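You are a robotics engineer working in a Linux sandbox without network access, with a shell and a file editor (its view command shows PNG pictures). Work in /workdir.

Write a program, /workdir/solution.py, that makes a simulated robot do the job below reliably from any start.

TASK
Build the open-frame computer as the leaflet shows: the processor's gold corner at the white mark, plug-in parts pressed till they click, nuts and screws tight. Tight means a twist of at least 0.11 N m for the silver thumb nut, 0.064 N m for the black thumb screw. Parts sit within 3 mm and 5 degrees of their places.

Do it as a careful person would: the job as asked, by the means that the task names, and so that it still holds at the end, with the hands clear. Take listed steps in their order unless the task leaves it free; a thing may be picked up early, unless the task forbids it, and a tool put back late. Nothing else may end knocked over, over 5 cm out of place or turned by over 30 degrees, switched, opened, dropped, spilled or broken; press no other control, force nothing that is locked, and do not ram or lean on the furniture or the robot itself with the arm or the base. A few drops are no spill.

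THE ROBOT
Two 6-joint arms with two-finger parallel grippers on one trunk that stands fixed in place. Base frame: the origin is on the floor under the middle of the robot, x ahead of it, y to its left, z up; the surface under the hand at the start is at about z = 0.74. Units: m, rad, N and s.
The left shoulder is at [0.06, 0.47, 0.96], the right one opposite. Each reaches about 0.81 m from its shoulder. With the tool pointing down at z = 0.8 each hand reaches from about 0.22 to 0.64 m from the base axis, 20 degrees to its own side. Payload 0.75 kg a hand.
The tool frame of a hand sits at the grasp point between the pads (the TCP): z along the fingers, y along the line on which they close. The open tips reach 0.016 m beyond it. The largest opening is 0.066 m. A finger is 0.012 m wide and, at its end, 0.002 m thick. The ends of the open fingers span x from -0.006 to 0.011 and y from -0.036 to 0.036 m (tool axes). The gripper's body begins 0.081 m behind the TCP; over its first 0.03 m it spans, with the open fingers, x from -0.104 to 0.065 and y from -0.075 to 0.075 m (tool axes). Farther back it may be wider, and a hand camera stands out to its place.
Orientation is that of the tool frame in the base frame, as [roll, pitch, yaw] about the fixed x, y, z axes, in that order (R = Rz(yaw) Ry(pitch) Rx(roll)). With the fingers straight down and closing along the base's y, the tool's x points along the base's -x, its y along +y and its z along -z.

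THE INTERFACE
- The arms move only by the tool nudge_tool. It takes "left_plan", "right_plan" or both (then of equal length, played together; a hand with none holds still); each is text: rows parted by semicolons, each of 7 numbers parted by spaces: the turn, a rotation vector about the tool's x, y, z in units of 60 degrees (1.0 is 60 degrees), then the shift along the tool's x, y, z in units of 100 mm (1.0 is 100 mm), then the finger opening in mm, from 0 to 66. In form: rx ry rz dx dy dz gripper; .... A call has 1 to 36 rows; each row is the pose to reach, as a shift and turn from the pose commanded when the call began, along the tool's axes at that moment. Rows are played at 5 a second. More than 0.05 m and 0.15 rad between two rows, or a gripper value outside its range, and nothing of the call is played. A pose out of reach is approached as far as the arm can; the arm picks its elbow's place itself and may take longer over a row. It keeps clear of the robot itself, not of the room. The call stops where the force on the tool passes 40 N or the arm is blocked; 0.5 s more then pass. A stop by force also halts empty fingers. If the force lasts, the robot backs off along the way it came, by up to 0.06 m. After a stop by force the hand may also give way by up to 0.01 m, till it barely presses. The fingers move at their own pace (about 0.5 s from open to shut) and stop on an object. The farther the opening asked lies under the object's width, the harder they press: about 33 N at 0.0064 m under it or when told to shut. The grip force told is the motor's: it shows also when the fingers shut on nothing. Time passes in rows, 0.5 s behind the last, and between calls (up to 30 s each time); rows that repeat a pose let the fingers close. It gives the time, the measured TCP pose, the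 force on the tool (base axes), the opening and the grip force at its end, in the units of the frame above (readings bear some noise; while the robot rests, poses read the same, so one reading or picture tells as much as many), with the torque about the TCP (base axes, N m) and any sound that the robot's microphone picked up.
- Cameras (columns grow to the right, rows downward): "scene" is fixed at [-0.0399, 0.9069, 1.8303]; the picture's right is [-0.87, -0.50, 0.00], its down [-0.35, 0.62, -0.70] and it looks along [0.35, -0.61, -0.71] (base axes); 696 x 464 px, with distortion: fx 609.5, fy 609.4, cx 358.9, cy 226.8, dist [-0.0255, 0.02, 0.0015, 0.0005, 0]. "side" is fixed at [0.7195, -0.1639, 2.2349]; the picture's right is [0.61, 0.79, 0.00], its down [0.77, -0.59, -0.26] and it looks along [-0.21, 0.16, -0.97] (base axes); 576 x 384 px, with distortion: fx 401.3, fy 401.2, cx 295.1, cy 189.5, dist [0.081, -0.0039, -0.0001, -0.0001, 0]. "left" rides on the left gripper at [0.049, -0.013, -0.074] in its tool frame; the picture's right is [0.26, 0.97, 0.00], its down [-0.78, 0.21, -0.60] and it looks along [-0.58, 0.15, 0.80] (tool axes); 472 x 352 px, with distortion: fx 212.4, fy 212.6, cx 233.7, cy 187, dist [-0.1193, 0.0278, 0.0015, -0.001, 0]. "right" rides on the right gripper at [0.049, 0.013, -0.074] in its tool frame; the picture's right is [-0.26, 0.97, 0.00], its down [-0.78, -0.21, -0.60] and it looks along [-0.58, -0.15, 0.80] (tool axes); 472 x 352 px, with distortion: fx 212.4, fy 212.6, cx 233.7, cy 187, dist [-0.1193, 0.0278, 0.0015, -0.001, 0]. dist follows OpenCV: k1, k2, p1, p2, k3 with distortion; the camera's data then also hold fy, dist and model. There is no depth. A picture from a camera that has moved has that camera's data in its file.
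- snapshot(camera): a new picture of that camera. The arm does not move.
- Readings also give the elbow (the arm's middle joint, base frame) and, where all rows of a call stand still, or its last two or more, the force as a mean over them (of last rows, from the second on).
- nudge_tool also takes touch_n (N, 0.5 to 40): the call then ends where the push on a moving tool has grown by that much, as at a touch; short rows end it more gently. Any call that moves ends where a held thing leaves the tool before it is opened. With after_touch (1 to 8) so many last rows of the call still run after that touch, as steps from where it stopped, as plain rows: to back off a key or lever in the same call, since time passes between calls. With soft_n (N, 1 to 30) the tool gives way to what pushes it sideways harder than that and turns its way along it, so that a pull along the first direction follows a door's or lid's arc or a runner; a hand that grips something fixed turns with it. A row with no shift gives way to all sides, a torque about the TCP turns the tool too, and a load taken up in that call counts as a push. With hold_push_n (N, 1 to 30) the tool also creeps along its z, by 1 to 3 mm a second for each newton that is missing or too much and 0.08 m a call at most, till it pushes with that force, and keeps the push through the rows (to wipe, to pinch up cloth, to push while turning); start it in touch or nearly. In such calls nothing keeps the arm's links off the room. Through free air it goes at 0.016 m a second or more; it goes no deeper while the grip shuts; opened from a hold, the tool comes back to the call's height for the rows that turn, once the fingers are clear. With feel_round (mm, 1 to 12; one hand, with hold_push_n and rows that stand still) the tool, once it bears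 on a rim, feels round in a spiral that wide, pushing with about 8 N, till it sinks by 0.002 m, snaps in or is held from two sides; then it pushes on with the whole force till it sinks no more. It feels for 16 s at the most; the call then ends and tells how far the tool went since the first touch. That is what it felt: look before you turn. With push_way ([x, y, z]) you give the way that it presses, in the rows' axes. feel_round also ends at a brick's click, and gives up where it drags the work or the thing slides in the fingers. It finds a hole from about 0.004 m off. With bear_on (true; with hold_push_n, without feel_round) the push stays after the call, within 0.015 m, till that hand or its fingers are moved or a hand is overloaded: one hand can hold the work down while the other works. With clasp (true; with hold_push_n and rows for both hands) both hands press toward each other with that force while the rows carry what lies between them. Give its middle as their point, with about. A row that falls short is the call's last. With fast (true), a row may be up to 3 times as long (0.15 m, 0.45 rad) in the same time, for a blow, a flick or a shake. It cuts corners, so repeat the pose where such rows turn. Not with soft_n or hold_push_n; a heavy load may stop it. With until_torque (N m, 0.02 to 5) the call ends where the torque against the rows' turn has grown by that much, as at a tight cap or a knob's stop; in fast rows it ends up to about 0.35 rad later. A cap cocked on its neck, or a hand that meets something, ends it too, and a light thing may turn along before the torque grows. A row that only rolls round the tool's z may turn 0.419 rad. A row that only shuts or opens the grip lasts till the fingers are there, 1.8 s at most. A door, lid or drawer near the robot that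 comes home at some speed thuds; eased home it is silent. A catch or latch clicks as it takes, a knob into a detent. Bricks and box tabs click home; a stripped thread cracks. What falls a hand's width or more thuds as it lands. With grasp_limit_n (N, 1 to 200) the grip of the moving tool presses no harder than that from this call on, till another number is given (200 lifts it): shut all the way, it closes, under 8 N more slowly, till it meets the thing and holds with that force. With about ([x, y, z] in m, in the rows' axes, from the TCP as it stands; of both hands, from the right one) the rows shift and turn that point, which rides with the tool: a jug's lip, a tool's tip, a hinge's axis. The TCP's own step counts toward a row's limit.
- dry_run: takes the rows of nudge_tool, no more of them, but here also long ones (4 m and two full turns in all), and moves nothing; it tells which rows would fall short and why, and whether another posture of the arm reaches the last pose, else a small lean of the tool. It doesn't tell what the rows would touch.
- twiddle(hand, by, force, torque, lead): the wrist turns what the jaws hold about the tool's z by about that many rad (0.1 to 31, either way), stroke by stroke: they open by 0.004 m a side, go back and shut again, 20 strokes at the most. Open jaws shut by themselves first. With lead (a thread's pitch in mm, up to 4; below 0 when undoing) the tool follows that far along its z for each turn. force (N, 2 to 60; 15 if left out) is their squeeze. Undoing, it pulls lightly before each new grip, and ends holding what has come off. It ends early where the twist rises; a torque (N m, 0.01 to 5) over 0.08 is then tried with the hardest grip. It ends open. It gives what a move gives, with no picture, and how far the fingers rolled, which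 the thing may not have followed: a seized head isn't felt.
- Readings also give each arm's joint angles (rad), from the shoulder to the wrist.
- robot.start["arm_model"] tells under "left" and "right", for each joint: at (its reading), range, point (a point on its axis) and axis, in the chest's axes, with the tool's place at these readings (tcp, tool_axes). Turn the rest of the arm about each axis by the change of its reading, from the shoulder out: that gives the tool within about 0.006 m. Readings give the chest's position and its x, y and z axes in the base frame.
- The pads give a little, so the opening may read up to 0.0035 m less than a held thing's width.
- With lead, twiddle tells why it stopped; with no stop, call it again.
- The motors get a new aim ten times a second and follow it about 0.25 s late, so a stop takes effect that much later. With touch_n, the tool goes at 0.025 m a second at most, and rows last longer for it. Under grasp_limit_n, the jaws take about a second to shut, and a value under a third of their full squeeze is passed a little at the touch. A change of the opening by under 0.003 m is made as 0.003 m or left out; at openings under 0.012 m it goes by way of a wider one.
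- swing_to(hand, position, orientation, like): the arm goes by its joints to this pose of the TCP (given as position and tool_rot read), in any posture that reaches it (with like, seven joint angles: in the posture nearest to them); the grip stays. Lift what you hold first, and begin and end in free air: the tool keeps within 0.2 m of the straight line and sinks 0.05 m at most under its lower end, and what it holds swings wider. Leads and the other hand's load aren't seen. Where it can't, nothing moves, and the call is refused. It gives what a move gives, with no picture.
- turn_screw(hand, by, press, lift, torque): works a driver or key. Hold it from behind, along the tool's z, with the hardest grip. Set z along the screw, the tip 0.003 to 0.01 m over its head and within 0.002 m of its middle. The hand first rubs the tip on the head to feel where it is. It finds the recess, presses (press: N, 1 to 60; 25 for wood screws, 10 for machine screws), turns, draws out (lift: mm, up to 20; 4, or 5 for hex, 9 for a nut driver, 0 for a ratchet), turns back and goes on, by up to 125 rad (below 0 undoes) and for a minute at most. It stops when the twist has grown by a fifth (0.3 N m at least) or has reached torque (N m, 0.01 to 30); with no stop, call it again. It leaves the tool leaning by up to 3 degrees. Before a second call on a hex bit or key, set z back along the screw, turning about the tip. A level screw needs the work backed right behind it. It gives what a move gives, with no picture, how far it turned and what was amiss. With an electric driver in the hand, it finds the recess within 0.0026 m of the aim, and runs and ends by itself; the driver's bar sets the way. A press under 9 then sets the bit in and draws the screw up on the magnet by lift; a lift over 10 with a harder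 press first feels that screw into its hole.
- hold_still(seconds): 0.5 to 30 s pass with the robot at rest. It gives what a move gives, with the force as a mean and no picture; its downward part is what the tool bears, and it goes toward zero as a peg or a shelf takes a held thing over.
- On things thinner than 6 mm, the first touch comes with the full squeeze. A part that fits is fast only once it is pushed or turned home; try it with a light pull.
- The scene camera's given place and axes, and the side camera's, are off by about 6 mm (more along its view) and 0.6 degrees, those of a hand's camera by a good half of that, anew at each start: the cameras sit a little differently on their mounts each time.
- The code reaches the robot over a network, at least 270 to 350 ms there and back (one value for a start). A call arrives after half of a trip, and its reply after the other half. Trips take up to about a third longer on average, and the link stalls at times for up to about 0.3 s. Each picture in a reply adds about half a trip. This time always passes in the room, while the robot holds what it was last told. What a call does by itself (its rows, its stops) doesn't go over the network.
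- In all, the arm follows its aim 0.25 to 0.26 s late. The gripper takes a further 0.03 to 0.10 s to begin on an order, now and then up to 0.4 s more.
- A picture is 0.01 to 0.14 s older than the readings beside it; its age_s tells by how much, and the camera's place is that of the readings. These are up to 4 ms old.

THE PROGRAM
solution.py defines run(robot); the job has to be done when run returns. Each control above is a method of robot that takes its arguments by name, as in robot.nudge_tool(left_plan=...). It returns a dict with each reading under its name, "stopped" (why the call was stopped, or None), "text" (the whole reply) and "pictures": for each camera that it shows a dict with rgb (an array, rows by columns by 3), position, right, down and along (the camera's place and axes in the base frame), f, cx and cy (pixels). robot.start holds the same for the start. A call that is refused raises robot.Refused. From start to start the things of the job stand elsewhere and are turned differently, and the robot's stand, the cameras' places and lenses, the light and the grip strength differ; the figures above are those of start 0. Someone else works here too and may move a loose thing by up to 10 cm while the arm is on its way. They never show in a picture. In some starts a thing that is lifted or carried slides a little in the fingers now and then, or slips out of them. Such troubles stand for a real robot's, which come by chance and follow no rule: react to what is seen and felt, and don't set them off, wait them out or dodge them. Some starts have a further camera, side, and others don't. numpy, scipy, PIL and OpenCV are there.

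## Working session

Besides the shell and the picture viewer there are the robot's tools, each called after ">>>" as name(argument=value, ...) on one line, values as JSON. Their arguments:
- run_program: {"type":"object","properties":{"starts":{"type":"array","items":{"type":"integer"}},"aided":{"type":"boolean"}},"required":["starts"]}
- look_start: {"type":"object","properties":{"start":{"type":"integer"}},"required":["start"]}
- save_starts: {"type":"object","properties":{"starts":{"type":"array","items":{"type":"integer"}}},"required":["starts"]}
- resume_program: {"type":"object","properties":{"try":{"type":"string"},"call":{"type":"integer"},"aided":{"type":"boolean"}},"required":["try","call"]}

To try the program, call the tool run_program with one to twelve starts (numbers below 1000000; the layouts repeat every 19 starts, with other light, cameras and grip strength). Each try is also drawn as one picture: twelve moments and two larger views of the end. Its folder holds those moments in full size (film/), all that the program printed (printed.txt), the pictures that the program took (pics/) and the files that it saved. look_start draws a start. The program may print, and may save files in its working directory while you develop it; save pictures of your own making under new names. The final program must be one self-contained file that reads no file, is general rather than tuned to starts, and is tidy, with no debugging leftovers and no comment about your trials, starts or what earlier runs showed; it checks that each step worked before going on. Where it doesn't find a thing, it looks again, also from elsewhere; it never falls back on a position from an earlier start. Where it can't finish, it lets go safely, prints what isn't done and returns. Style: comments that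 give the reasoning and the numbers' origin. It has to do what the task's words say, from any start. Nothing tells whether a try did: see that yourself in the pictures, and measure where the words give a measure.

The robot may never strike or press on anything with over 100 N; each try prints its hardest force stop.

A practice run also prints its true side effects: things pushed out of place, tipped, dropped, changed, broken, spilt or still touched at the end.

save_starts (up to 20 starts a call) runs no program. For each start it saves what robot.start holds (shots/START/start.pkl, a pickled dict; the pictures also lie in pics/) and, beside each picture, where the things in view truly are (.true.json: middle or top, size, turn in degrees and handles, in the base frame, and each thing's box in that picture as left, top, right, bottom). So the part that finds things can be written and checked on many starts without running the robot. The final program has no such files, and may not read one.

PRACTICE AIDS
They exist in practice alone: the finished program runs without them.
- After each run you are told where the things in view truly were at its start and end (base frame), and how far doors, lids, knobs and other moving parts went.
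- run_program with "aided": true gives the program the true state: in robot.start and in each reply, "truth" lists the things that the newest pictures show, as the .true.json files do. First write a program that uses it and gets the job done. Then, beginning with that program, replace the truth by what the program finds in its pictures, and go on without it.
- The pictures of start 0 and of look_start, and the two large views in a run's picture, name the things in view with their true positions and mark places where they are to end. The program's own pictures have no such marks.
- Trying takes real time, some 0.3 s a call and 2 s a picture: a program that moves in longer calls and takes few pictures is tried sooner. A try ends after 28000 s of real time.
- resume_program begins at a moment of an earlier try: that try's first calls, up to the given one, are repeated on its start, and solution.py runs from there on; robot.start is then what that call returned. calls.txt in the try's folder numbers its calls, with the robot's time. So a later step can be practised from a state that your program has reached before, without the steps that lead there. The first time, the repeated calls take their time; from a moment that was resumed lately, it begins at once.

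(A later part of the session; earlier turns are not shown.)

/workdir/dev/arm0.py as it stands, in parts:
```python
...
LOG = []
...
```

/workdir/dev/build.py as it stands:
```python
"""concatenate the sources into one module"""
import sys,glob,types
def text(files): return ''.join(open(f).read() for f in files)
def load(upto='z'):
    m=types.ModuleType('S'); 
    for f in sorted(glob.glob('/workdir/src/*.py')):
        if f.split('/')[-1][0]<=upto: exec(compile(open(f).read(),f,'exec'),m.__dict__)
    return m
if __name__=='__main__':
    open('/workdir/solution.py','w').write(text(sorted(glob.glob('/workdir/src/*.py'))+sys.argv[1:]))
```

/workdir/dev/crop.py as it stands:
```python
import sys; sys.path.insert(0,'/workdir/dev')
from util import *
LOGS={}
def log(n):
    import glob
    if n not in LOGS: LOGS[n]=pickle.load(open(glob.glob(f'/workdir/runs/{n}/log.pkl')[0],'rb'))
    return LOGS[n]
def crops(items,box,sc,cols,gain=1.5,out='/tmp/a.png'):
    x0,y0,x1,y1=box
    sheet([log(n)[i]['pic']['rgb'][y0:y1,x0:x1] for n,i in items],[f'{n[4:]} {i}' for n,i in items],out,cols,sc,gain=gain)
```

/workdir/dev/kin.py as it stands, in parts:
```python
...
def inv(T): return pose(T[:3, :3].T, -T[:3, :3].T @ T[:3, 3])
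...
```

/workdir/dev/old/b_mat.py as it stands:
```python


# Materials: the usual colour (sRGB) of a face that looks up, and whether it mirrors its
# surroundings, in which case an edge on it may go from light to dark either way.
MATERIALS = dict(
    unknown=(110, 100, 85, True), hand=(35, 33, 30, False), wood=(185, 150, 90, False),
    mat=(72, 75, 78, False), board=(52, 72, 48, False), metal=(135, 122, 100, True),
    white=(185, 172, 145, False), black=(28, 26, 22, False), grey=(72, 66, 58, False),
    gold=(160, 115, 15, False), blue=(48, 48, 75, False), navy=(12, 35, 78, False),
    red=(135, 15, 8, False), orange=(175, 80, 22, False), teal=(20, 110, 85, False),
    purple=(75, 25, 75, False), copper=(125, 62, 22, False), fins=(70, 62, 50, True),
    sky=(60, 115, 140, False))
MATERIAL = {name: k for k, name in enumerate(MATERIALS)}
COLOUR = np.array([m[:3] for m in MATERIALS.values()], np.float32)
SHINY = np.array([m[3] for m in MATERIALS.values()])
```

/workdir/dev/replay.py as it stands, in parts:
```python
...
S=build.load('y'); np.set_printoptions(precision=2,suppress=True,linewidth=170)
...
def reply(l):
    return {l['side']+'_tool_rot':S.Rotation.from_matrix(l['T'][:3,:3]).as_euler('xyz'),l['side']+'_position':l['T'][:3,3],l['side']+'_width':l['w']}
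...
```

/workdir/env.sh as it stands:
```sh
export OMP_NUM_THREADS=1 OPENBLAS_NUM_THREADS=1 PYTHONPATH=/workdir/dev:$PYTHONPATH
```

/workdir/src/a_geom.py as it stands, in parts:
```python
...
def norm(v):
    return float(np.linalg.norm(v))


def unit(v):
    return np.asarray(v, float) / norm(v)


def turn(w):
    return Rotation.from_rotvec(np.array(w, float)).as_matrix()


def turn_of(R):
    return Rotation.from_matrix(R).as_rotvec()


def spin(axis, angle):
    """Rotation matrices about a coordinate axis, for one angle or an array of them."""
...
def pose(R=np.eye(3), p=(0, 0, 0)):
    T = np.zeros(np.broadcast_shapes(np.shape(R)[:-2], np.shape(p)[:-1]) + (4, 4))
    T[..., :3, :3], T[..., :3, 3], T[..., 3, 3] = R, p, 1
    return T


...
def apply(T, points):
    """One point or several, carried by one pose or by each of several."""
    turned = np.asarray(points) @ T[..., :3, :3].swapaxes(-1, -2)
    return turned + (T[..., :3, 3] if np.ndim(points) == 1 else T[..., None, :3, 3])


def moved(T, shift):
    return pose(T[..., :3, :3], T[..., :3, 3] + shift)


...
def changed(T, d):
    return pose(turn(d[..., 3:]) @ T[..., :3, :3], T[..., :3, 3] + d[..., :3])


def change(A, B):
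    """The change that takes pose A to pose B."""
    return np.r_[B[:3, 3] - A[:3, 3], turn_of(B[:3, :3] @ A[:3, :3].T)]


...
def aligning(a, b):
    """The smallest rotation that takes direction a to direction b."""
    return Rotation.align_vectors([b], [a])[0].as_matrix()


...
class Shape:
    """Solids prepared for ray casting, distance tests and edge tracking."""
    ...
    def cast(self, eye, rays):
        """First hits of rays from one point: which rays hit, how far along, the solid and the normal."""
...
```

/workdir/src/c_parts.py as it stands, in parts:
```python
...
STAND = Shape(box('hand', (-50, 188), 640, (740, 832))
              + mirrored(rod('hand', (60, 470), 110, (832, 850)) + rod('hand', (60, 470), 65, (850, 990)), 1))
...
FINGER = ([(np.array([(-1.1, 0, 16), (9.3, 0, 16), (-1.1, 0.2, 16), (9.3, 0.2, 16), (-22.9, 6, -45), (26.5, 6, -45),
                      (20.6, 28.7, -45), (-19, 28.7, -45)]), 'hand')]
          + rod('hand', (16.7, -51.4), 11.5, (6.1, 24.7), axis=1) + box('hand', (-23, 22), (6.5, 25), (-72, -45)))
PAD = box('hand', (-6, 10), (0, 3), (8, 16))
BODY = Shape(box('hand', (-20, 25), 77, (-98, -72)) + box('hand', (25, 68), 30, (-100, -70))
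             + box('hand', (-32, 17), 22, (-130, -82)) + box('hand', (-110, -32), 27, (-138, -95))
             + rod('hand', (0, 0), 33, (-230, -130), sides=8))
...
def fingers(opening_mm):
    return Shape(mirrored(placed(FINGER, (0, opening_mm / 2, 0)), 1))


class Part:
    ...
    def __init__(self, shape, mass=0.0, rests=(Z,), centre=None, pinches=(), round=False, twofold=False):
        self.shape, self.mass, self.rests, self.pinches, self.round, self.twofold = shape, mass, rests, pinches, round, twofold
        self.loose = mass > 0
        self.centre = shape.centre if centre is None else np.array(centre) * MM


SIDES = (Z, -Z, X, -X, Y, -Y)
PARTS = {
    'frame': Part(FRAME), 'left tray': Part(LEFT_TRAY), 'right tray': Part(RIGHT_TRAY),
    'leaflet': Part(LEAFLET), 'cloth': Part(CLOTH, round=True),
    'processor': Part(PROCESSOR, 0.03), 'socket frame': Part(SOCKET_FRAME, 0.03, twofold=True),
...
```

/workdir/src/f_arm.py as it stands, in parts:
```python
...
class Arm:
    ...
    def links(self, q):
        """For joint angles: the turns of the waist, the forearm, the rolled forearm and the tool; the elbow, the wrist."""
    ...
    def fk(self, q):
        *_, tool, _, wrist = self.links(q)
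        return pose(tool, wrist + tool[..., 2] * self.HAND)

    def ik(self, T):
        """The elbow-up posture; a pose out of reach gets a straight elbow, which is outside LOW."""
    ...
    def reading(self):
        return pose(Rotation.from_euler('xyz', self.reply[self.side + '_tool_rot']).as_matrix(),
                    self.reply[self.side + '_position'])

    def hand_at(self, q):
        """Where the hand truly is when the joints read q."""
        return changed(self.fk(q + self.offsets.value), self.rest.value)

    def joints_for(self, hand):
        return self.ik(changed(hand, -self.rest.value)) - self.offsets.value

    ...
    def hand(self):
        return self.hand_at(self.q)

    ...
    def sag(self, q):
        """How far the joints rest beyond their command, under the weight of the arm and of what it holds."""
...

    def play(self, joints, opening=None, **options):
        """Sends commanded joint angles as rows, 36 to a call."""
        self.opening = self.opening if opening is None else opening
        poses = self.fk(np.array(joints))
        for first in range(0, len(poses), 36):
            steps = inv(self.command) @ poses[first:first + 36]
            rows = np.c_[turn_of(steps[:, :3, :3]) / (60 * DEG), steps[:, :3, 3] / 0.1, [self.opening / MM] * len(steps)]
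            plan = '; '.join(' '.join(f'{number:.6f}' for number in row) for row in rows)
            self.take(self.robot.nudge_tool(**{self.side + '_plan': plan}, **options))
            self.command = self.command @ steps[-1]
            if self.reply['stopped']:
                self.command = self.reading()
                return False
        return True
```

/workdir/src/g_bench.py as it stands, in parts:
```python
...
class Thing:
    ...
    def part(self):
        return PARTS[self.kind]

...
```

```bash
cd /workdir; . ./env.sh; cat > src/h_moves.py <<'E'


# ----------------------------------------------------------------------------------------------
# Moving about: what is free, a way there, and rows that the soft joints follow closely.
# ----------------------------------------------------------------------------------------------

class Trouble(Exception):
    """A step did not work."""


LINK = Shape(rod('hand', (0, 0), 38, (-30, 330), sides=8))


@functools.lru_cache(maxsize=8)
def hand_cloud(opening_mm):
    """Points on the hand, each with the room that it needs: the fingertips none, the far parts more."""
    finger = Shape(FINGER + PAD)
    tip, root = finger.cloud(4 * MM), finger.cloud(10 * MM)
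    one = np.vstack([tip[tip[:, 2] > 0], root[root[:, 2] <= 0]]) + Y * opening_mm / 2 * MM
    points = np.vstack([one, one * [1, -1, 1], BODY.cloud(22 * MM)])
    return points, np.clip(-points[:, 2] * 0.06, 0, 8 * MM)


def effort(q):
    """A price for a posture: the arm is clumsy with a nearly straight elbow or wrist, and near its limits."""
    leeway = np.minimum(q - Arm.LOW, Arm.HIGH - q)
    return np.where(leeway.min(-1) > 0, np.exp(-np.maximum(leeway, 0) / 0.25) @ [1, 1, 1.5, 1, 1.5, 1], np.inf)


def travel(a, b):
    """About how many seconds lie between two postures."""
    return (np.abs(b - a) * [2.2, 2, 1.6, 1.4, 1.4, 1.4]).max(-1)


class Mover(Bench):
    SAFE = 18 * MM  # the room kept on the way, where the ends allow it

    def __init__(self, robot):
        super().__init__(robot)
        self.floor = TABLE + 0.15  # nothing on the bench is taller; lowered once the bench has been seen

    def obstacles(self, arm, skip=()):
        other = self.arms[arm is self.arms[0]]
        *_, elbow, wrist = other.links(other.q)
        return [(STAND, np.eye(4)), (BODY, other.hand), (fingers(round(other.width / MM)), other.hand),
                *((LINK, pose(aligning(Z, b - a), a)) for a, b in ((other.shoulder, elbow), (elbow, wrist))),
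                *((t.part.shape, t.T) for t in self.things.values() if t.found and t.arm is not arm and t not in skip)]

    def room(self, points, needs, obstacles):
        """For each set of points: the least gap, less what each point needs, to the table and the obstacles."""
        flat = points.reshape(-1, 3).astype(np.float32)
        # There may be a wall beyond the ends of the stand.
        gap = np.minimum(np.minimum(flat[:, 2] - self.floor, 0.635 - np.abs(flat[:, 1])), Shape.REACH)
        for shape, T in obstacles:
            corners = apply(T, shape.outline)
            low, high = corners.min(0) - Shape.REACH, corners.max(0) + Shape.REACH
            near = np.nonzero(flat[:, 2] < high[2])[0]
            near = near[((flat[near] > low) & (flat[near] < high)).all(1)]
            if len(near):
                gap[near] = np.minimum(gap[near], shape.gap(apply(inv(T), flat[near])))
        return (gap.reshape(points.shape[:-1]) - needs).min(-1)

    def hand_room(self, arm, q, opening, obstacles, load=None):
        """The same for the arm in each of these postures; load is more points that ride with the hand."""
        points, needs = hand_cloud(round(opening / MM))
        if load is not None:
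            points, needs = np.vstack([points, load]), np.r_[needs, np.zeros(len(load))]
        points = apply(arm.hand_at(q), points)
        *_, elbow, wrist = arm.links(q)
        forearm = elbow[:, None] + np.linspace(0.3, 1, 8)[:, None] * (wrist - elbow)[:, None]
        # The hand must also miss its own upper arm.
        upper = (elbow - arm.shoulder)[:, None]
        offset = points[:, ::4] - arm.shoulder
        along = np.clip((offset * upper).sum(2, keepdims=True) / arm.UPPER ** 2, 0, 1)
        return np.minimum.reduce([self.room(points, needs, obstacles), self.room(forearm, 0, obstacles) * 3 - 60 * MM,
                                  np.linalg.norm(offset - along * upper, axis=2).min(1) - 60 * MM])

    def path_room(self, arm, path):
        load = apply(arm.held.estimate.value, arm.held.part.cloud) if arm.held else None
        return self.hand_room(arm, path, arm.width, self.obstacles(arm), load)

    @staticmethod
    def through(postures, seconds=0.06):
        """Postures close together along straight lines in the joints."""
        return np.vstack([postures[:1]] + [np.linspace(a, b, int(travel(a, b) / seconds) + 2)[1:]
                                           for a, b in zip(postures, postures[1:])])

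    def is_free(self, arm, postures, end_rooms):
        for seconds in (0.35, 0.06):
            path = self.through(postures, seconds)
            gone = np.r_[0, np.cumsum(travel(path[:-1], path[1:]))] * 0.03
            wanted = np.minimum(np.minimum(end_rooms[0] + gone, end_rooms[1] + gone[-1] - gone) - 2 * MM, self.SAFE)
            if (self.path_room(arm, path) < wanted).any():
                return False
        return True

    @staticmethod
    def raised(arm, q, height):
        """The same pose higher up, and nearer to the shoulder as far as the reach calls for."""
        T = moved(arm.fk(q), Z * height)
        inward = unit((arm.shoulder - T[:3, 3]) * [1, 1, 0])
        options = arm.ik(moved(T, np.arange(0, 0.2, 0.01)[:, None] * inward))
        return np.clip(options[np.argmax(options[:, 2] > arm.LOW[2])], arm.LOW, arm.HIGH)

    def route(self, arm, goal):
        """Postures to pass on a free way to the goal: straight, else over the top, else by a random detour."""
        end_rooms = self.path_room(arm, np.array([arm.q, goal]))
        if self.is_free(arm, [arm.q, goal], end_rooms):
            return [arm.q, goal]
        ways = [[arm.q, self.raised(arm, arm.q, a), self.raised(arm, goal, b), goal]
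                for a, b in itertools.product((0, 0.03, 0.07, 0.12, 0.2), repeat=2)]
        ways.sort(key=lambda way: travel(np.array(way[:-1]), np.array(way[1:])).sum())
        for _ in range(60):
            a, b = self.raised(arm, arm.q, RANDOM.uniform(0, 0.2)), self.raised(arm, goal, RANDOM.uniform(0, 0.2))
            middle = self.raised(arm, (a + b) / 2 + RANDOM.normal(size=6) * [0.4, 0.2, 0.2, 0.5, 0.4, 0.5], RANDOM.uniform(0, 0.2))
            ways.append([arm.q, a, middle, b, goal])
        for way in ways:
            if self.is_free(arm, way, end_rooms):
                return way
        raise Trouble('no free way for the arm')

    def follow(self, arm, path, speeds, opening=None, wobble=0):
        """Plays a fine path at these speeds (m a row). Each joint is led by its friction in the way that it goes."""
        poses = arm.fk(path)
        shift = np.linalg.norm(np.diff(poses[:, :3, 3], axis=0), axis=1)
        angle = np.linalg.norm(turn_of(poses[1:, :3, :3] @ poses[:-1, :3, :3].swapaxes(1, 2)), axis=1)
        time = np.maximum(np.maximum(shift / speeds, angle / np.minimum(0.11, speeds * 6)), travel(path[:-1], path[1:]) / 0.25)
        time = np.r_[0, np.cumsum(time + 1e-6)]
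        ticks = np.linspace(0, time[-1], int(time[-1]) + 2)
        rows = np.stack([np.interp(ticks, time, joint) for joint in path.T], 1)
        lead = np.tanh(np.diff(rows, axis=0) / 1.5e-3) * np.abs(arm.FRICTION) * 0.75
        rows = [q - arm.sag(q) for q in rows[1:]]
        if wobble:
            rows = arm.wobbling(rows, wobble)
        else:
            rows = [*(rows + lead), rows[-1] + lead[-1], rows[-1]]
        return arm.play(rows, opening)

    def go(self, arm, goal, opening=None):
        """To a posture by a free way, slower where there is little room."""
        path = self.through(self.route(arm, goal))
        speeds = np.clip(self.path_room(arm, path)[1:] * 1.8, 10 * MM, 40 * MM)
        if not self.follow(arm, path, speeds, opening):
            raise Trouble('the arm was stopped on its way: ' + arm.reply['stopped'])

    def slide(self, arm, hand, speed=12 * MM, opening=None, wobble=0):
        """Takes the hand straight to a pose."""
        step = change(arm.hand, hand)
        shares = np.linspace(0, 1, 3 + int(norm(step[:3]) / (4 * MM) + norm(step[3:]) / 0.03))
        path = arm.joints_for(changed(arm.hand, shares[:, None] * step))
        if arm.leeway(path).min() < -0.15:
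            raise Trouble('a straight move is out of reach')
        return self.follow(arm, path, speed, opening, wobble)

    def viewpoint(self, arm, target, distance, elevations=(75, 60, 45), points=None, price=None):
        """A posture that shows the target in the half of the picture that the fingers leave free."""
        azimuth, elevation, roll = (a.ravel() * DEG for a in np.meshgrid(np.arange(0, 360, 20), elevations, np.arange(0, 360, 20)))
        R = spin(2, azimuth) @ spin(1, np.pi / 2 + elevation) @ spin(2, roll)
        cameras = pose(R @ aligning([0, -0.25, 1], Z), target - R[..., 2] * distance)
        q = arm.joints_for(cameras @ inv(arm.mount.value))
        cost = effort(q) + 0.3 * travel(arm.q, q) + 0.3 * (elevations[0] * DEG - elevation) + (price(cameras) if price else 0)
        obstacles, best = self.obstacles(arm), None
        for batch in np.array_split(np.argsort(cost)[:min(np.isfinite(cost).sum(), 240)], 8):
            for k in batch[self.path_room(arm, q[batch]) > 15 * MM] if len(batch) else ():
                hidden = 0 if points is None else self.hidden(cameras[k, :3, 3], points, obstacles)
                if best is None or cost[k] + 4 * hidden < best[0]:
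                    best = cost[k] + 4 * hidden, q[k]
            if best and best[0] < cost[batch[-1]]:
                break
        if best is None:
            raise Trouble('no place to look from')
        return best[1]

    @staticmethod
    def hidden(eye, points, obstacles):
        """The share of the points that an eye cannot see."""
        covered = np.zeros(len(points), bool)
        for shape, T in obstacles:
            hit, depth, *_ = shape.cast(apply(inv(T), eye), (points - eye) @ T[:3, :3])
            covered[hit[depth < 0.96]] = True
        return covered.mean()
E
python3 - <<'E'
s=open('/workdir/src/f_arm.py').read()
s=s.replace('''    def play(self''','''    def wobbling(self, rows, size, fade=6):
        """The rows with a wobble that fades out after them. It shakes each joint to the middle of its friction."""
        sizes = np.r_[np.ones(len(rows)), 1 - np.arange(1, fade + 1) / fade] * size
        return [*rows, *[rows[-1]] * fade] + self.FRICTION * (sizes * (-1) ** np.arange(len(sizes)))[:, None]

    def play(self''')
open('/workdir/src/f_arm.py','w').write(s)
s=open('/workdir/src/c_parts.py').read()
s=s.replace('''np.array(centre) * MM

''','''np.array(centre) * MM

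    @functools.cached_property
    def cloud(self):
        return self.shape.cloud(max(3 * MM, self.shape.radius / 11))

''')
open('/workdir/src/c_parts.py','w').write(s)
E
cat > dev/x1.py <<'E'


def run(robot):
    import pickle
    B = Mover(robot); LOG = []; CT = []
    def snap(arm, tag, pic=None):
        pic = pic or robot.snapshot(camera=arm.side)['pictures'][arm.side]
        LOG.append(dict(tag=tag, side=arm.side, pic=pic, T=arm.reading(), w=arm.width, other=B.arms[arm is B.arms[0]].q))
    for arm in B.arms: snap(arm, 'start', robot.start['pictures'][arm.side])
    for arm in B.arms:
        for tag, tg, d, el in (('frame', (.41, .06), .36, (70, 60)), ('tray', (.41, .31), .36, (80, 70)), ('far', (.58, .38), .34, (60, 50)), ('near', (.28, .33), .27, (80, 70))):
            q = B.viewpoint(arm, np.array([tg[0], tg[1] * arm.sign, TABLE]), d, el)
            B.go(arm, q); e0 = arm.q - q; snap(arm, tag)
            arm.play(arm.wobbling([q - arm.sag(q)] * 2, 1.6, 8))
            CT.append(dict(side=arm.side, q=q, e0=e0, e1=arm.q - q, sag=arm.sag(q), t=arm.reply['t'], stop=arm.reply['stopped'], text=arm.reply['text']))
    pickle.dump(LOG, open('log.pkl', 'wb')); pickle.dump(CT, open('ct.pkl', 'wb'))
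    print('t', arm.reply['t'])
E
cat > dev/mock.py <<'E'
from replay import *
class Mock:
    """ideal kinematic robot"""
    def __init__(s,n):
        s.start=pickle.load(open(f'/workdir/shots/{n}/start.pkl','rb')); s.o=dict(s.start); s.rows=0; s.calls=0; s.pics=0
        s.cmd={k:S.pose(S.Rotation.from_euler('xyz',s.o[k+'_tool_rot']).as_matrix(),s.o[k+'_position']) for k in('left','right')}
    def nudge_tool(s,**kw):
        for k in('left','right'):
            if k+'_plan' in kw:
                R=np.array([[float(x) for x in r.split()] for r in kw[k+'_plan'].split(';')]); T=S.pose(S.turn(R[:,:3]*np.pi/3),R[:,3:6]/10)
                A=np.concatenate([[np.eye(4)],T]); D=S.inv(A[:-1])@A[1:]
                a,b=np.linalg.norm(D[:,:3,3],axis=1).max(),np.linalg.norm(S.turn_of(D[:,:3,:3]),axis=1).max()
                assert kw.get('fast') or (a<.05 and b<.15),(a,b)
                s.cmd[k]=s.cmd[k]@T[-1]; s.o=dict(s.o); s.o[k+'_position']=s.cmd[k][:3,3]; s.o[k+'_tool_rot']=S.Rotation.from_matrix(s.cmd[k][:3,:3]).as_euler('xyz'); s.o[k+'_width']=R[-1,6]/1000
                s.rows+=len(R); s.calls+=1; s.o['t']+=len(R)*.2+.85
        return s.o
    def snapshot(s,camera): s.pics+=1; return s.start
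E
cat > /tmp/t7.py <<'E'
from mock import *
import os; os.chdir('/tmp')
exec(open('/workdir/dev/x1.py').read(),S.__dict__)
for n in (0,1,5):
    t=time.time(); M=Mock(n); S.run(M); print(time.time()-t,M.rows,M.calls)
for c in pickle.load(open('/tmp/ct.pkl','rb')): print(c['q'])
E
python3 /tmp/t7.py
```

```text
t 41.40000000000001
0.3353302478790283 139 16
t 42.20000000000002
0.2722806930541992 143 16Traceback (most recent call last):
  File "/tmp/t7.py", line 5, in <module>
    t=time.time(); M=Mock(n); S.run(M); print(time.time()-t,M.rows,M.calls)
                              ~~~~~^^^
  File "<string>", line 12, in run
  File "/workdir/src/h_moves.py", line 171, in viewpoint
    raise Trouble('no place to look from')
S.Trouble: no place to look from
```

```bash
cd /workdir; ls; wc -l src/*.py dev/*.py; cat env.sh; cat dev/build.py
```

```text
dev
env.sh
pics
runs
shots
show_true.py
solution.py
src
start0
  292 src/a_geom.py
   16 src/b_mat.py
  153 src/c_parts.py
  349 src/d_vision.py
   53 src/e_filter.py
  135 src/f_arm.py
   70 src/g_bench.py
  181 src/h_moves.py
   46 dev/arm0.py
   10 dev/build.py
   10 dev/crop.py
   38 dev/e1.py
   30 dev/e2.py
   13 dev/e3.py
   23 dev/e4.py
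   27 dev/e5.py
   96 dev/fitm.py
   16 dev/ident.py
   49 dev/kin.py
   17 dev/mock.py
   20 dev/refit.py
   29 dev/replay.py
   14 dev/sheet.py
   13 dev/t2.py
   39 dev/util.py
   17 dev/x1.py
 1756 total
export OMP_NUM_THREADS=1 OPENBLAS_NUM_THREADS=1 PYTHONPATH=/workdir/dev:$PYTHONPATH
"""concatenate the sources into one module"""
import sys,glob,types
def text(files): return ''.join(open(f).read() for f in files)
def load(upto='z'):
    m=types.ModuleType('S'); 
    for f in sorted(glob.glob('/workdir/src/*.py')):
        if f.split('/')[-1][0]<=upto: exec(compile(open(f).read(),f,'exec'),m.__dict__)
    return m
if __name__=='__main__':
    open('/workdir/solution.py','w').write(text(sorted(glob.glob('/workdir/src/*.py'))+sys.argv[1:]))
```

```bash
cd /workdir; cat src/a_geom.py src/b_mat.py
```

```text
import functools
import itertools

import cv2
import numpy as np
from scipy.ndimage import gaussian_filter1d, map_coordinates
from scipy.spatial import ConvexHull
from scipy.spatial.transform import Rotation

MM = 0.001
DEG = np.pi / 180
X, Y, Z = np.eye(3)
RANDOM = np.random.default_rng(0)
TABLE = 0.74


# ----------------------------------------------------------------------------------------------
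# Poses: 4 x 4 matrices in metres. A small change of a pose is six numbers, a shift and a
# rotation vector, both in the parent's axes and about the pose's own origin.
# ----------------------------------------------------------------------------------------------

def norm(v):
    return float(np.linalg.norm(v))


def unit(v):
    return np.asarray(v, float) / norm(v)


def turn(w):
    return Rotation.from_rotvec(np.array(w, float)).as_matrix()


def turn_of(R):
    return Rotation.from_matrix(R).as_rotvec()


def spin(axis, angle):
    """Rotation matrices about a coordinate axis, for one angle or an array of them."""
    R = np.zeros(np.shape(angle) + (3, 3))
    i, j = (axis + 1) % 3, (axis + 2) % 3
    R[..., axis, axis] = 1
    R[..., i, i] = R[..., j, j] = np.cos(angle)
    R[..., j, i], R[..., i, j] = np.sin(angle), -np.sin(angle)
    return R


def rx(degrees):
    return spin(0, degrees * DEG)


def ry(degrees):
    return spin(1, degrees * DEG)


def rz(degrees):
    return spin(2, degrees * DEG)


def pose(R=np.eye(3), p=(0, 0, 0)):
    T = np.zeros(np.broadcast_shapes(np.shape(R)[:-2], np.shape(p)[:-1]) + (4, 4))
    T[..., :3, :3], T[..., :3, 3], T[..., 3, 3] = R, p, 1
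    return T


def at(x, y, z, R=np.eye(3)):
    """A pose whose place is given in millimetres."""
    return pose(R, np.array([x, y, z]) * MM)


def inv(T):
    back = T[..., :3, :3].swapaxes(-1, -2)
    return pose(back, -(back @ T[..., :3, 3:])[..., 0])


def apply(T, points):
    """One point or several, carried by one pose or by each of several."""
    turned = np.asarray(points) @ T[..., :3, :3].swapaxes(-1, -2)
    return turned + (T[..., :3, 3] if np.ndim(points) == 1 else T[..., None, :3, 3])


def moved(T, shift):
    return pose(T[..., :3, :3], T[..., :3, 3] + shift)


def turned(T, w, centre):
    """The pose after a turn about a point."""
    return pose(turn(w), centre) @ moved(T, -np.asarray(centre))


def changed(T, d):
    return pose(turn(d[..., 3:]) @ T[..., :3, :3], T[..., :3, 3] + d[..., :3])


def change(A, B):
    """The change that takes pose A to pose B."""
    return np.r_[B[:3, 3] - A[:3, 3], turn_of(B[:3, :3] @ A[:3, :3].T)]


def lever(r):
    """Carries a small change to a point that lies r away on the same rigid body."""
    A = np.eye(6)
    A[:3, 3:] = [[0, r[2], -r[1]], [-r[2], 0, r[0]], [r[1], -r[0], 0]]
    return A


def both(R):
    return np.kron(np.eye(2), R)


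def spread(shift, angle):
    """The covariance of a pose from standard deviations in mm and degrees (one or three each)."""
    return np.diag(np.r_[np.ones(3) * shift * MM, np.ones(3) * angle * DEG] ** 2)


def angle_between(a, b):
    return float(np.arccos(np.clip(unit(a) @ unit(b), -1, 1)))


def aligning(a, b):
    """The smallest rotation that takes direction a to direction b."""
    return Rotation.align_vectors([b], [a])[0].as_matrix()


# ----------------------------------------------------------------------------------------------
# Shapes: every thing is a list of convex solids, each the hull of its corners (mm) and a material.
# ----------------------------------------------------------------------------------------------

def box(material, x, y, z):
    """Each of x, y, z is a range, or a half width about zero."""
    spans = [(-s, s) if np.isscalar(s) else s for s in (x, y, z)]
    return [(np.array(list(itertools.product(*spans)), float), material)]


def prism(material, outline, span, axis=2):
    """A convex outline in the other two axes, drawn out along one axis."""
    return [(np.array([np.insert(np.array(p, float), axis, h) for h in span for p in outline]), material)]


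def rod(material, centre, radius, span, axis=2, end_radius=None, sides=16):
    """A cylinder, or with end_radius a cone."""
    a = (np.arange(sides) + 0.5) * 2 * np.pi / sides
    ring = np.c_[np.cos(a), np.sin(a)] / np.cos(np.pi / sides) ** 0.5
    radii = radius, radius if end_radius is None else end_radius
    return [(np.vstack([np.insert(ring * r + centre, axis, h, axis=1) for r, h in zip(radii, span)]), material)]


def placed(solids, *shifts):
    return [(points + shift, material) for shift in shifts for points, material in solids]


def mirrored(solids, *axes):
    for axis in axes:
        solids = solids + [(points * np.where(np.arange(3) == axis, -1, 1), m) for points, m in solids]
    return solids


def fence(material, x, y, wall, z):
    """Four walls round a pocket of these half widths."""
    return mirrored(box(material, (x, x + wall), y + wall, z), 0) + mirrored(box(material, x, (y, y + wall), z), 1)


def thinned(points, spacing):
    return points[np.unique(np.floor(points / spacing + 0.37).astype(int), axis=0, return_index=True)[1]]


class Shape:
    """Solids prepared for ray casting, distance tests and edge tracking."""
    REACH, GRID = 30 * MM, 2.5 * MM  # of the table of distances

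    def __init__(self, solids):
        self.corners = [points * MM for points, _ in solids]
        self.material = np.array([MATERIAL[m] for _, m in solids])
        self.points = np.vstack(self.corners)
        self.low = np.array([c.min(0) for c in self.corners])
        self.high = np.array([c.max(0) for c in self.corners])
        self.centre = (self.low.min(0) + self.high.max(0)) / 2
        self.radius = norm(self.high.max(0) - self.centre)
        planes, edges, skin, first = [], [], [], 0
        for k, corners in enumerate(self.corners):
            hull = ConvexHull(corners)
            eq = hull.equations
            planes.append(eq[np.unique(eq.round(5), axis=0, return_index=True)[1]])
            for i, j in zip(*np.nonzero(hull.neighbors > np.arange(len(eq))[:, None])):
                other = hull.neighbors[i, j]
                if eq[i, :3] @ eq[other, :3] < 0.9999:
                    edges.append((*(np.delete(hull.simplices[i], j) + first), k, *eq[i, :3], *eq[other, :3]))
            skin += [(*corners[s].ravel(), *e[:3], k) for s, e in zip(hull.simplices, eq)]
            first += len(corners)
        most = max(len(p) for p in planes)
        self.planes = np.array([p[np.arange(most) % len(p)] for p in planes], np.float32)
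        self.skin = np.array(skin)
        self.sample_edges(np.array(edges))

    def sample_edges(self, edges, step=1.5 * MM):
        """Points along the edges; the golden-ratio rank thins them evenly at any viewing distance."""
        ends = edges[:, :2].astype(int)
        along = self.points[ends[:, 1]] - self.points[ends[:, 0]]
        length = np.linalg.norm(along, axis=1)
        count = np.clip(np.round(length / step), 1, 200).astype(int)
        e = np.repeat(np.arange(len(edges)), count)
        share = np.concatenate([(np.arange(n) + 0.5) / n for n in count])
        point = self.points[ends[e, 0]] + along[e] * share[:, None]
        bare = self.distance(point, MM) > -0.05 * MM
        e = e[bare]
        self.edge_ends, self.edge_share, self.edge_point = ends[e], share[bare], point[bare]
        self.edge_step = (along / count[:, None])[e]
        self.edge_faces = edges[e, 3:].reshape(-1, 2, 3)
        self.edge_solid = edges[e, 2].astype(int)
        self.edge_rank = np.arange(len(e)) * 0.618034 % 1

    def surface(self, count):
        """Random points of the outer surface: places, normals, materials and the area each stands for."""
        corners = self.skin[:, :9].reshape(-1, 3, 3)
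        area = np.linalg.norm(np.cross(corners[:, 1] - corners[:, 0], corners[:, 2] - corners[:, 0]), axis=1) / 2
        k = np.searchsorted(np.cumsum(area), (np.arange(count) + 0.5) / count * area.sum())
        point = np.einsum('nk,nkd->nd', np.random.default_rng(1).dirichlet(np.ones(3), count), corners[k])
        normal = self.skin[k, 9:12]
        bare = self.distance(point + normal * 0.1 * MM, MM) > 0
        return point[bare], normal[bare], self.material[self.skin[k[bare], 12].astype(int)], area.sum() / count

    def distance(self, points, reach):
        """How far each point is outside the shape (negative inside), up to reach."""
        result = np.full(len(points), reach)
        close = np.nonzero(((points > self.low.min(0) - reach) & (points < self.high.max(0) + reach)).all(1))[0]
        if len(close):
            p = points[close].astype(np.float32)
            near = np.ones((len(p), len(self.low)), bool)
            for a in range(3):
                near &= (p[:, a, None] > self.low[:, a] - reach) & (p[:, a, None] < self.high[:, a] + reach)
            i, k = np.nonzero(near)
            planes = self.planes[k]
            np.minimum.at(result, close[i], (np.einsum('nfd,nd->nf', planes[..., :3], p[i]) + planes[..., 3]).max(1))
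        return result

    def field(self):
        """The same distances on a grid, for testing many poses at once."""
        low, high = self.low.min(0) - self.REACH, self.high.max(0) + self.REACH
        grid = max(self.GRID, self.radius / 100)
        axes = [np.arange(a, b + grid, grid, dtype=np.float32) for a, b in zip(low, high)]
        field = np.full([len(a) for a in axes], self.REACH, np.float32)
        for planes, a, b in zip(self.planes, self.low - self.REACH, self.high + self.REACH):
            window = tuple(slice(*np.searchsorted(axes[k], [a[k], b[k]])) for k in range(3))
            x, y, z = np.ix_(*(axis[w] for axis, w in zip(axes, window)))
            outside = functools.reduce(np.maximum, (p[0] * x + p[1] * y + p[3] + p[2] * z
                                                    for p in np.unique(planes, axis=0)))
            np.minimum(field[window], outside, out=field[window])
        return field, low, grid

    def gap(self, points):
        field, low, grid = self.field
        cells = (points.reshape(-1, 3) - low) / grid
        return map_coordinates(field, cells.T, order=1, cval=self.REACH).reshape(points.shape[:-1])

    def outline(self):
        return self.points[ConvexHull(self.points).vertices]

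    def samples(self):
        """Surface points as from surface, then 60 directions and which points each of them sees."""
        points, normals, materials, area = self.surface(150 if self.radius < 0.03 else 420)
        k = np.arange(60) + 0.5
        ways = spin(2, k * 2.39996) @ spin(1, np.arccos(1 - k / 30)) @ Z
        visible = np.ones((len(ways), len(points)), bool)
        for row, eye in zip(visible, self.centre + ways * 5 * self.radius):
            hit, depth, *_ = self.cast(eye, points + normals * 0.3 * MM - eye)
            row[hit[depth < 1]] = False
        return points, normals, materials, area, ways, visible

    def cloud(self, spacing):
        """Points on the corners, edges and faces, about that far apart."""
        return thinned(np.vstack([self.points, self.edge_point, self.surface(4000)[0]]), spacing)

    def cast(self, eye, rays):
        """First hits of rays from one point: which rays hit, how far along, the solid and the normal."""
        rays = rays.astype(np.float32)
        with np.errstate(divide='ignore', invalid='ignore'):
            enter, leave = np.float32(0), np.float32(np.inf)
            for a in range(3):
                t0, t1 = ((end[:, a] - eye[a]).astype(np.float32) / rays[:, a, None] for end in (self.low, self.high))
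                enter, leave = np.maximum(enter, np.minimum(t0, t1)), np.minimum(leave, np.maximum(t0, t1))
            i, k = np.nonzero(enter <= leave)
            slope = np.einsum('nfd,nd->nf', self.planes[k, :, :3], rays[i])
            t = -(self.planes[..., :3] @ eye + self.planes[..., 3]).astype(np.float32)[k] / slope
        entries = np.where(slope < 0, t, -np.inf)
        enter, leave = entries.max(1), np.where(slope >= 0, t, np.inf).min(1)
        hits = np.nonzero((enter <= leave) & (enter > 0))[0]
        hits = hits[np.lexsort((enter[hits], i[hits]))]
        hits = hits[np.unique(i[hits], return_index=True)[1]]
        return i[hits], enter[hits], k[hits], self.planes[k[hits], entries[hits].argmax(1), :3]
# Materials, as measured in the hands' pictures on faces that look up: log brightness, redness and
# yellowness (see opponent), how much the first and the other two vary, and whether the material
# mirrors its surroundings, in which case an edge on it may go from light to dark either way.
MATERIALS = dict(
    unknown=(4.4, 0.12, 0.35, 0.6, 0.3, 1), hand=(3.4, 0.12, 0.33, 0.35, 0.09, 0), wood=(4.85, 0.23, 0.68, 0.25, 0.07, 0),
    mat=(4.35, -0.06, -0.01, 0.28, 0.06, 0), board=(4.05, -0.28, 0.19, 0.28, 0.11, 0), metal=(4.65, 0.08, 0.27, 0.4, 0.11, 1),
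    white=(4.88, 0.06, 0.22, 0.33, 0.07, 0), black=(3.55, 0.08, 0.2, 0.35, 0.09, 0), grey=(4.0, 0.05, 0.17, 0.35, 0.08, 0),
    gold=(4.3, 0.35, 1.35, 0.4, 0.22, 0), blue=(4.03, -0.09, -0.35, 0.25, 0.1, 0), navy=(3.85, -0.58, -0.82, 0.3, 0.25, 0),
    red=(3.72, 1.5, 1.05, 0.3, 0.28, 0), orange=(4.5, 0.79, 1.22, 0.25, 0.2, 0), teal=(4.45, -0.7, -0.13, 0.3, 0.22, 0),
    purple=(4.05, 0.48, -0.29, 0.25, 0.18, 0), copper=(4.2, 0.7, 1.35, 0.35, 0.22, 0), fins=(4.25, 0.1, 0.27, 0.45, 0.13, 1),
    sky=(4.3, -0.25, -0.1, 0.36, 0.22, 0))
MATERIAL = {name: k for k, name in enumerate(MATERIALS)}
COLOUR, SCATTER, SHINY = np.split(np.array(list(MATERIALS.values()), np.float32), [3, 5], axis=1)
SHINY = SHINY[:, 0] > 0
```

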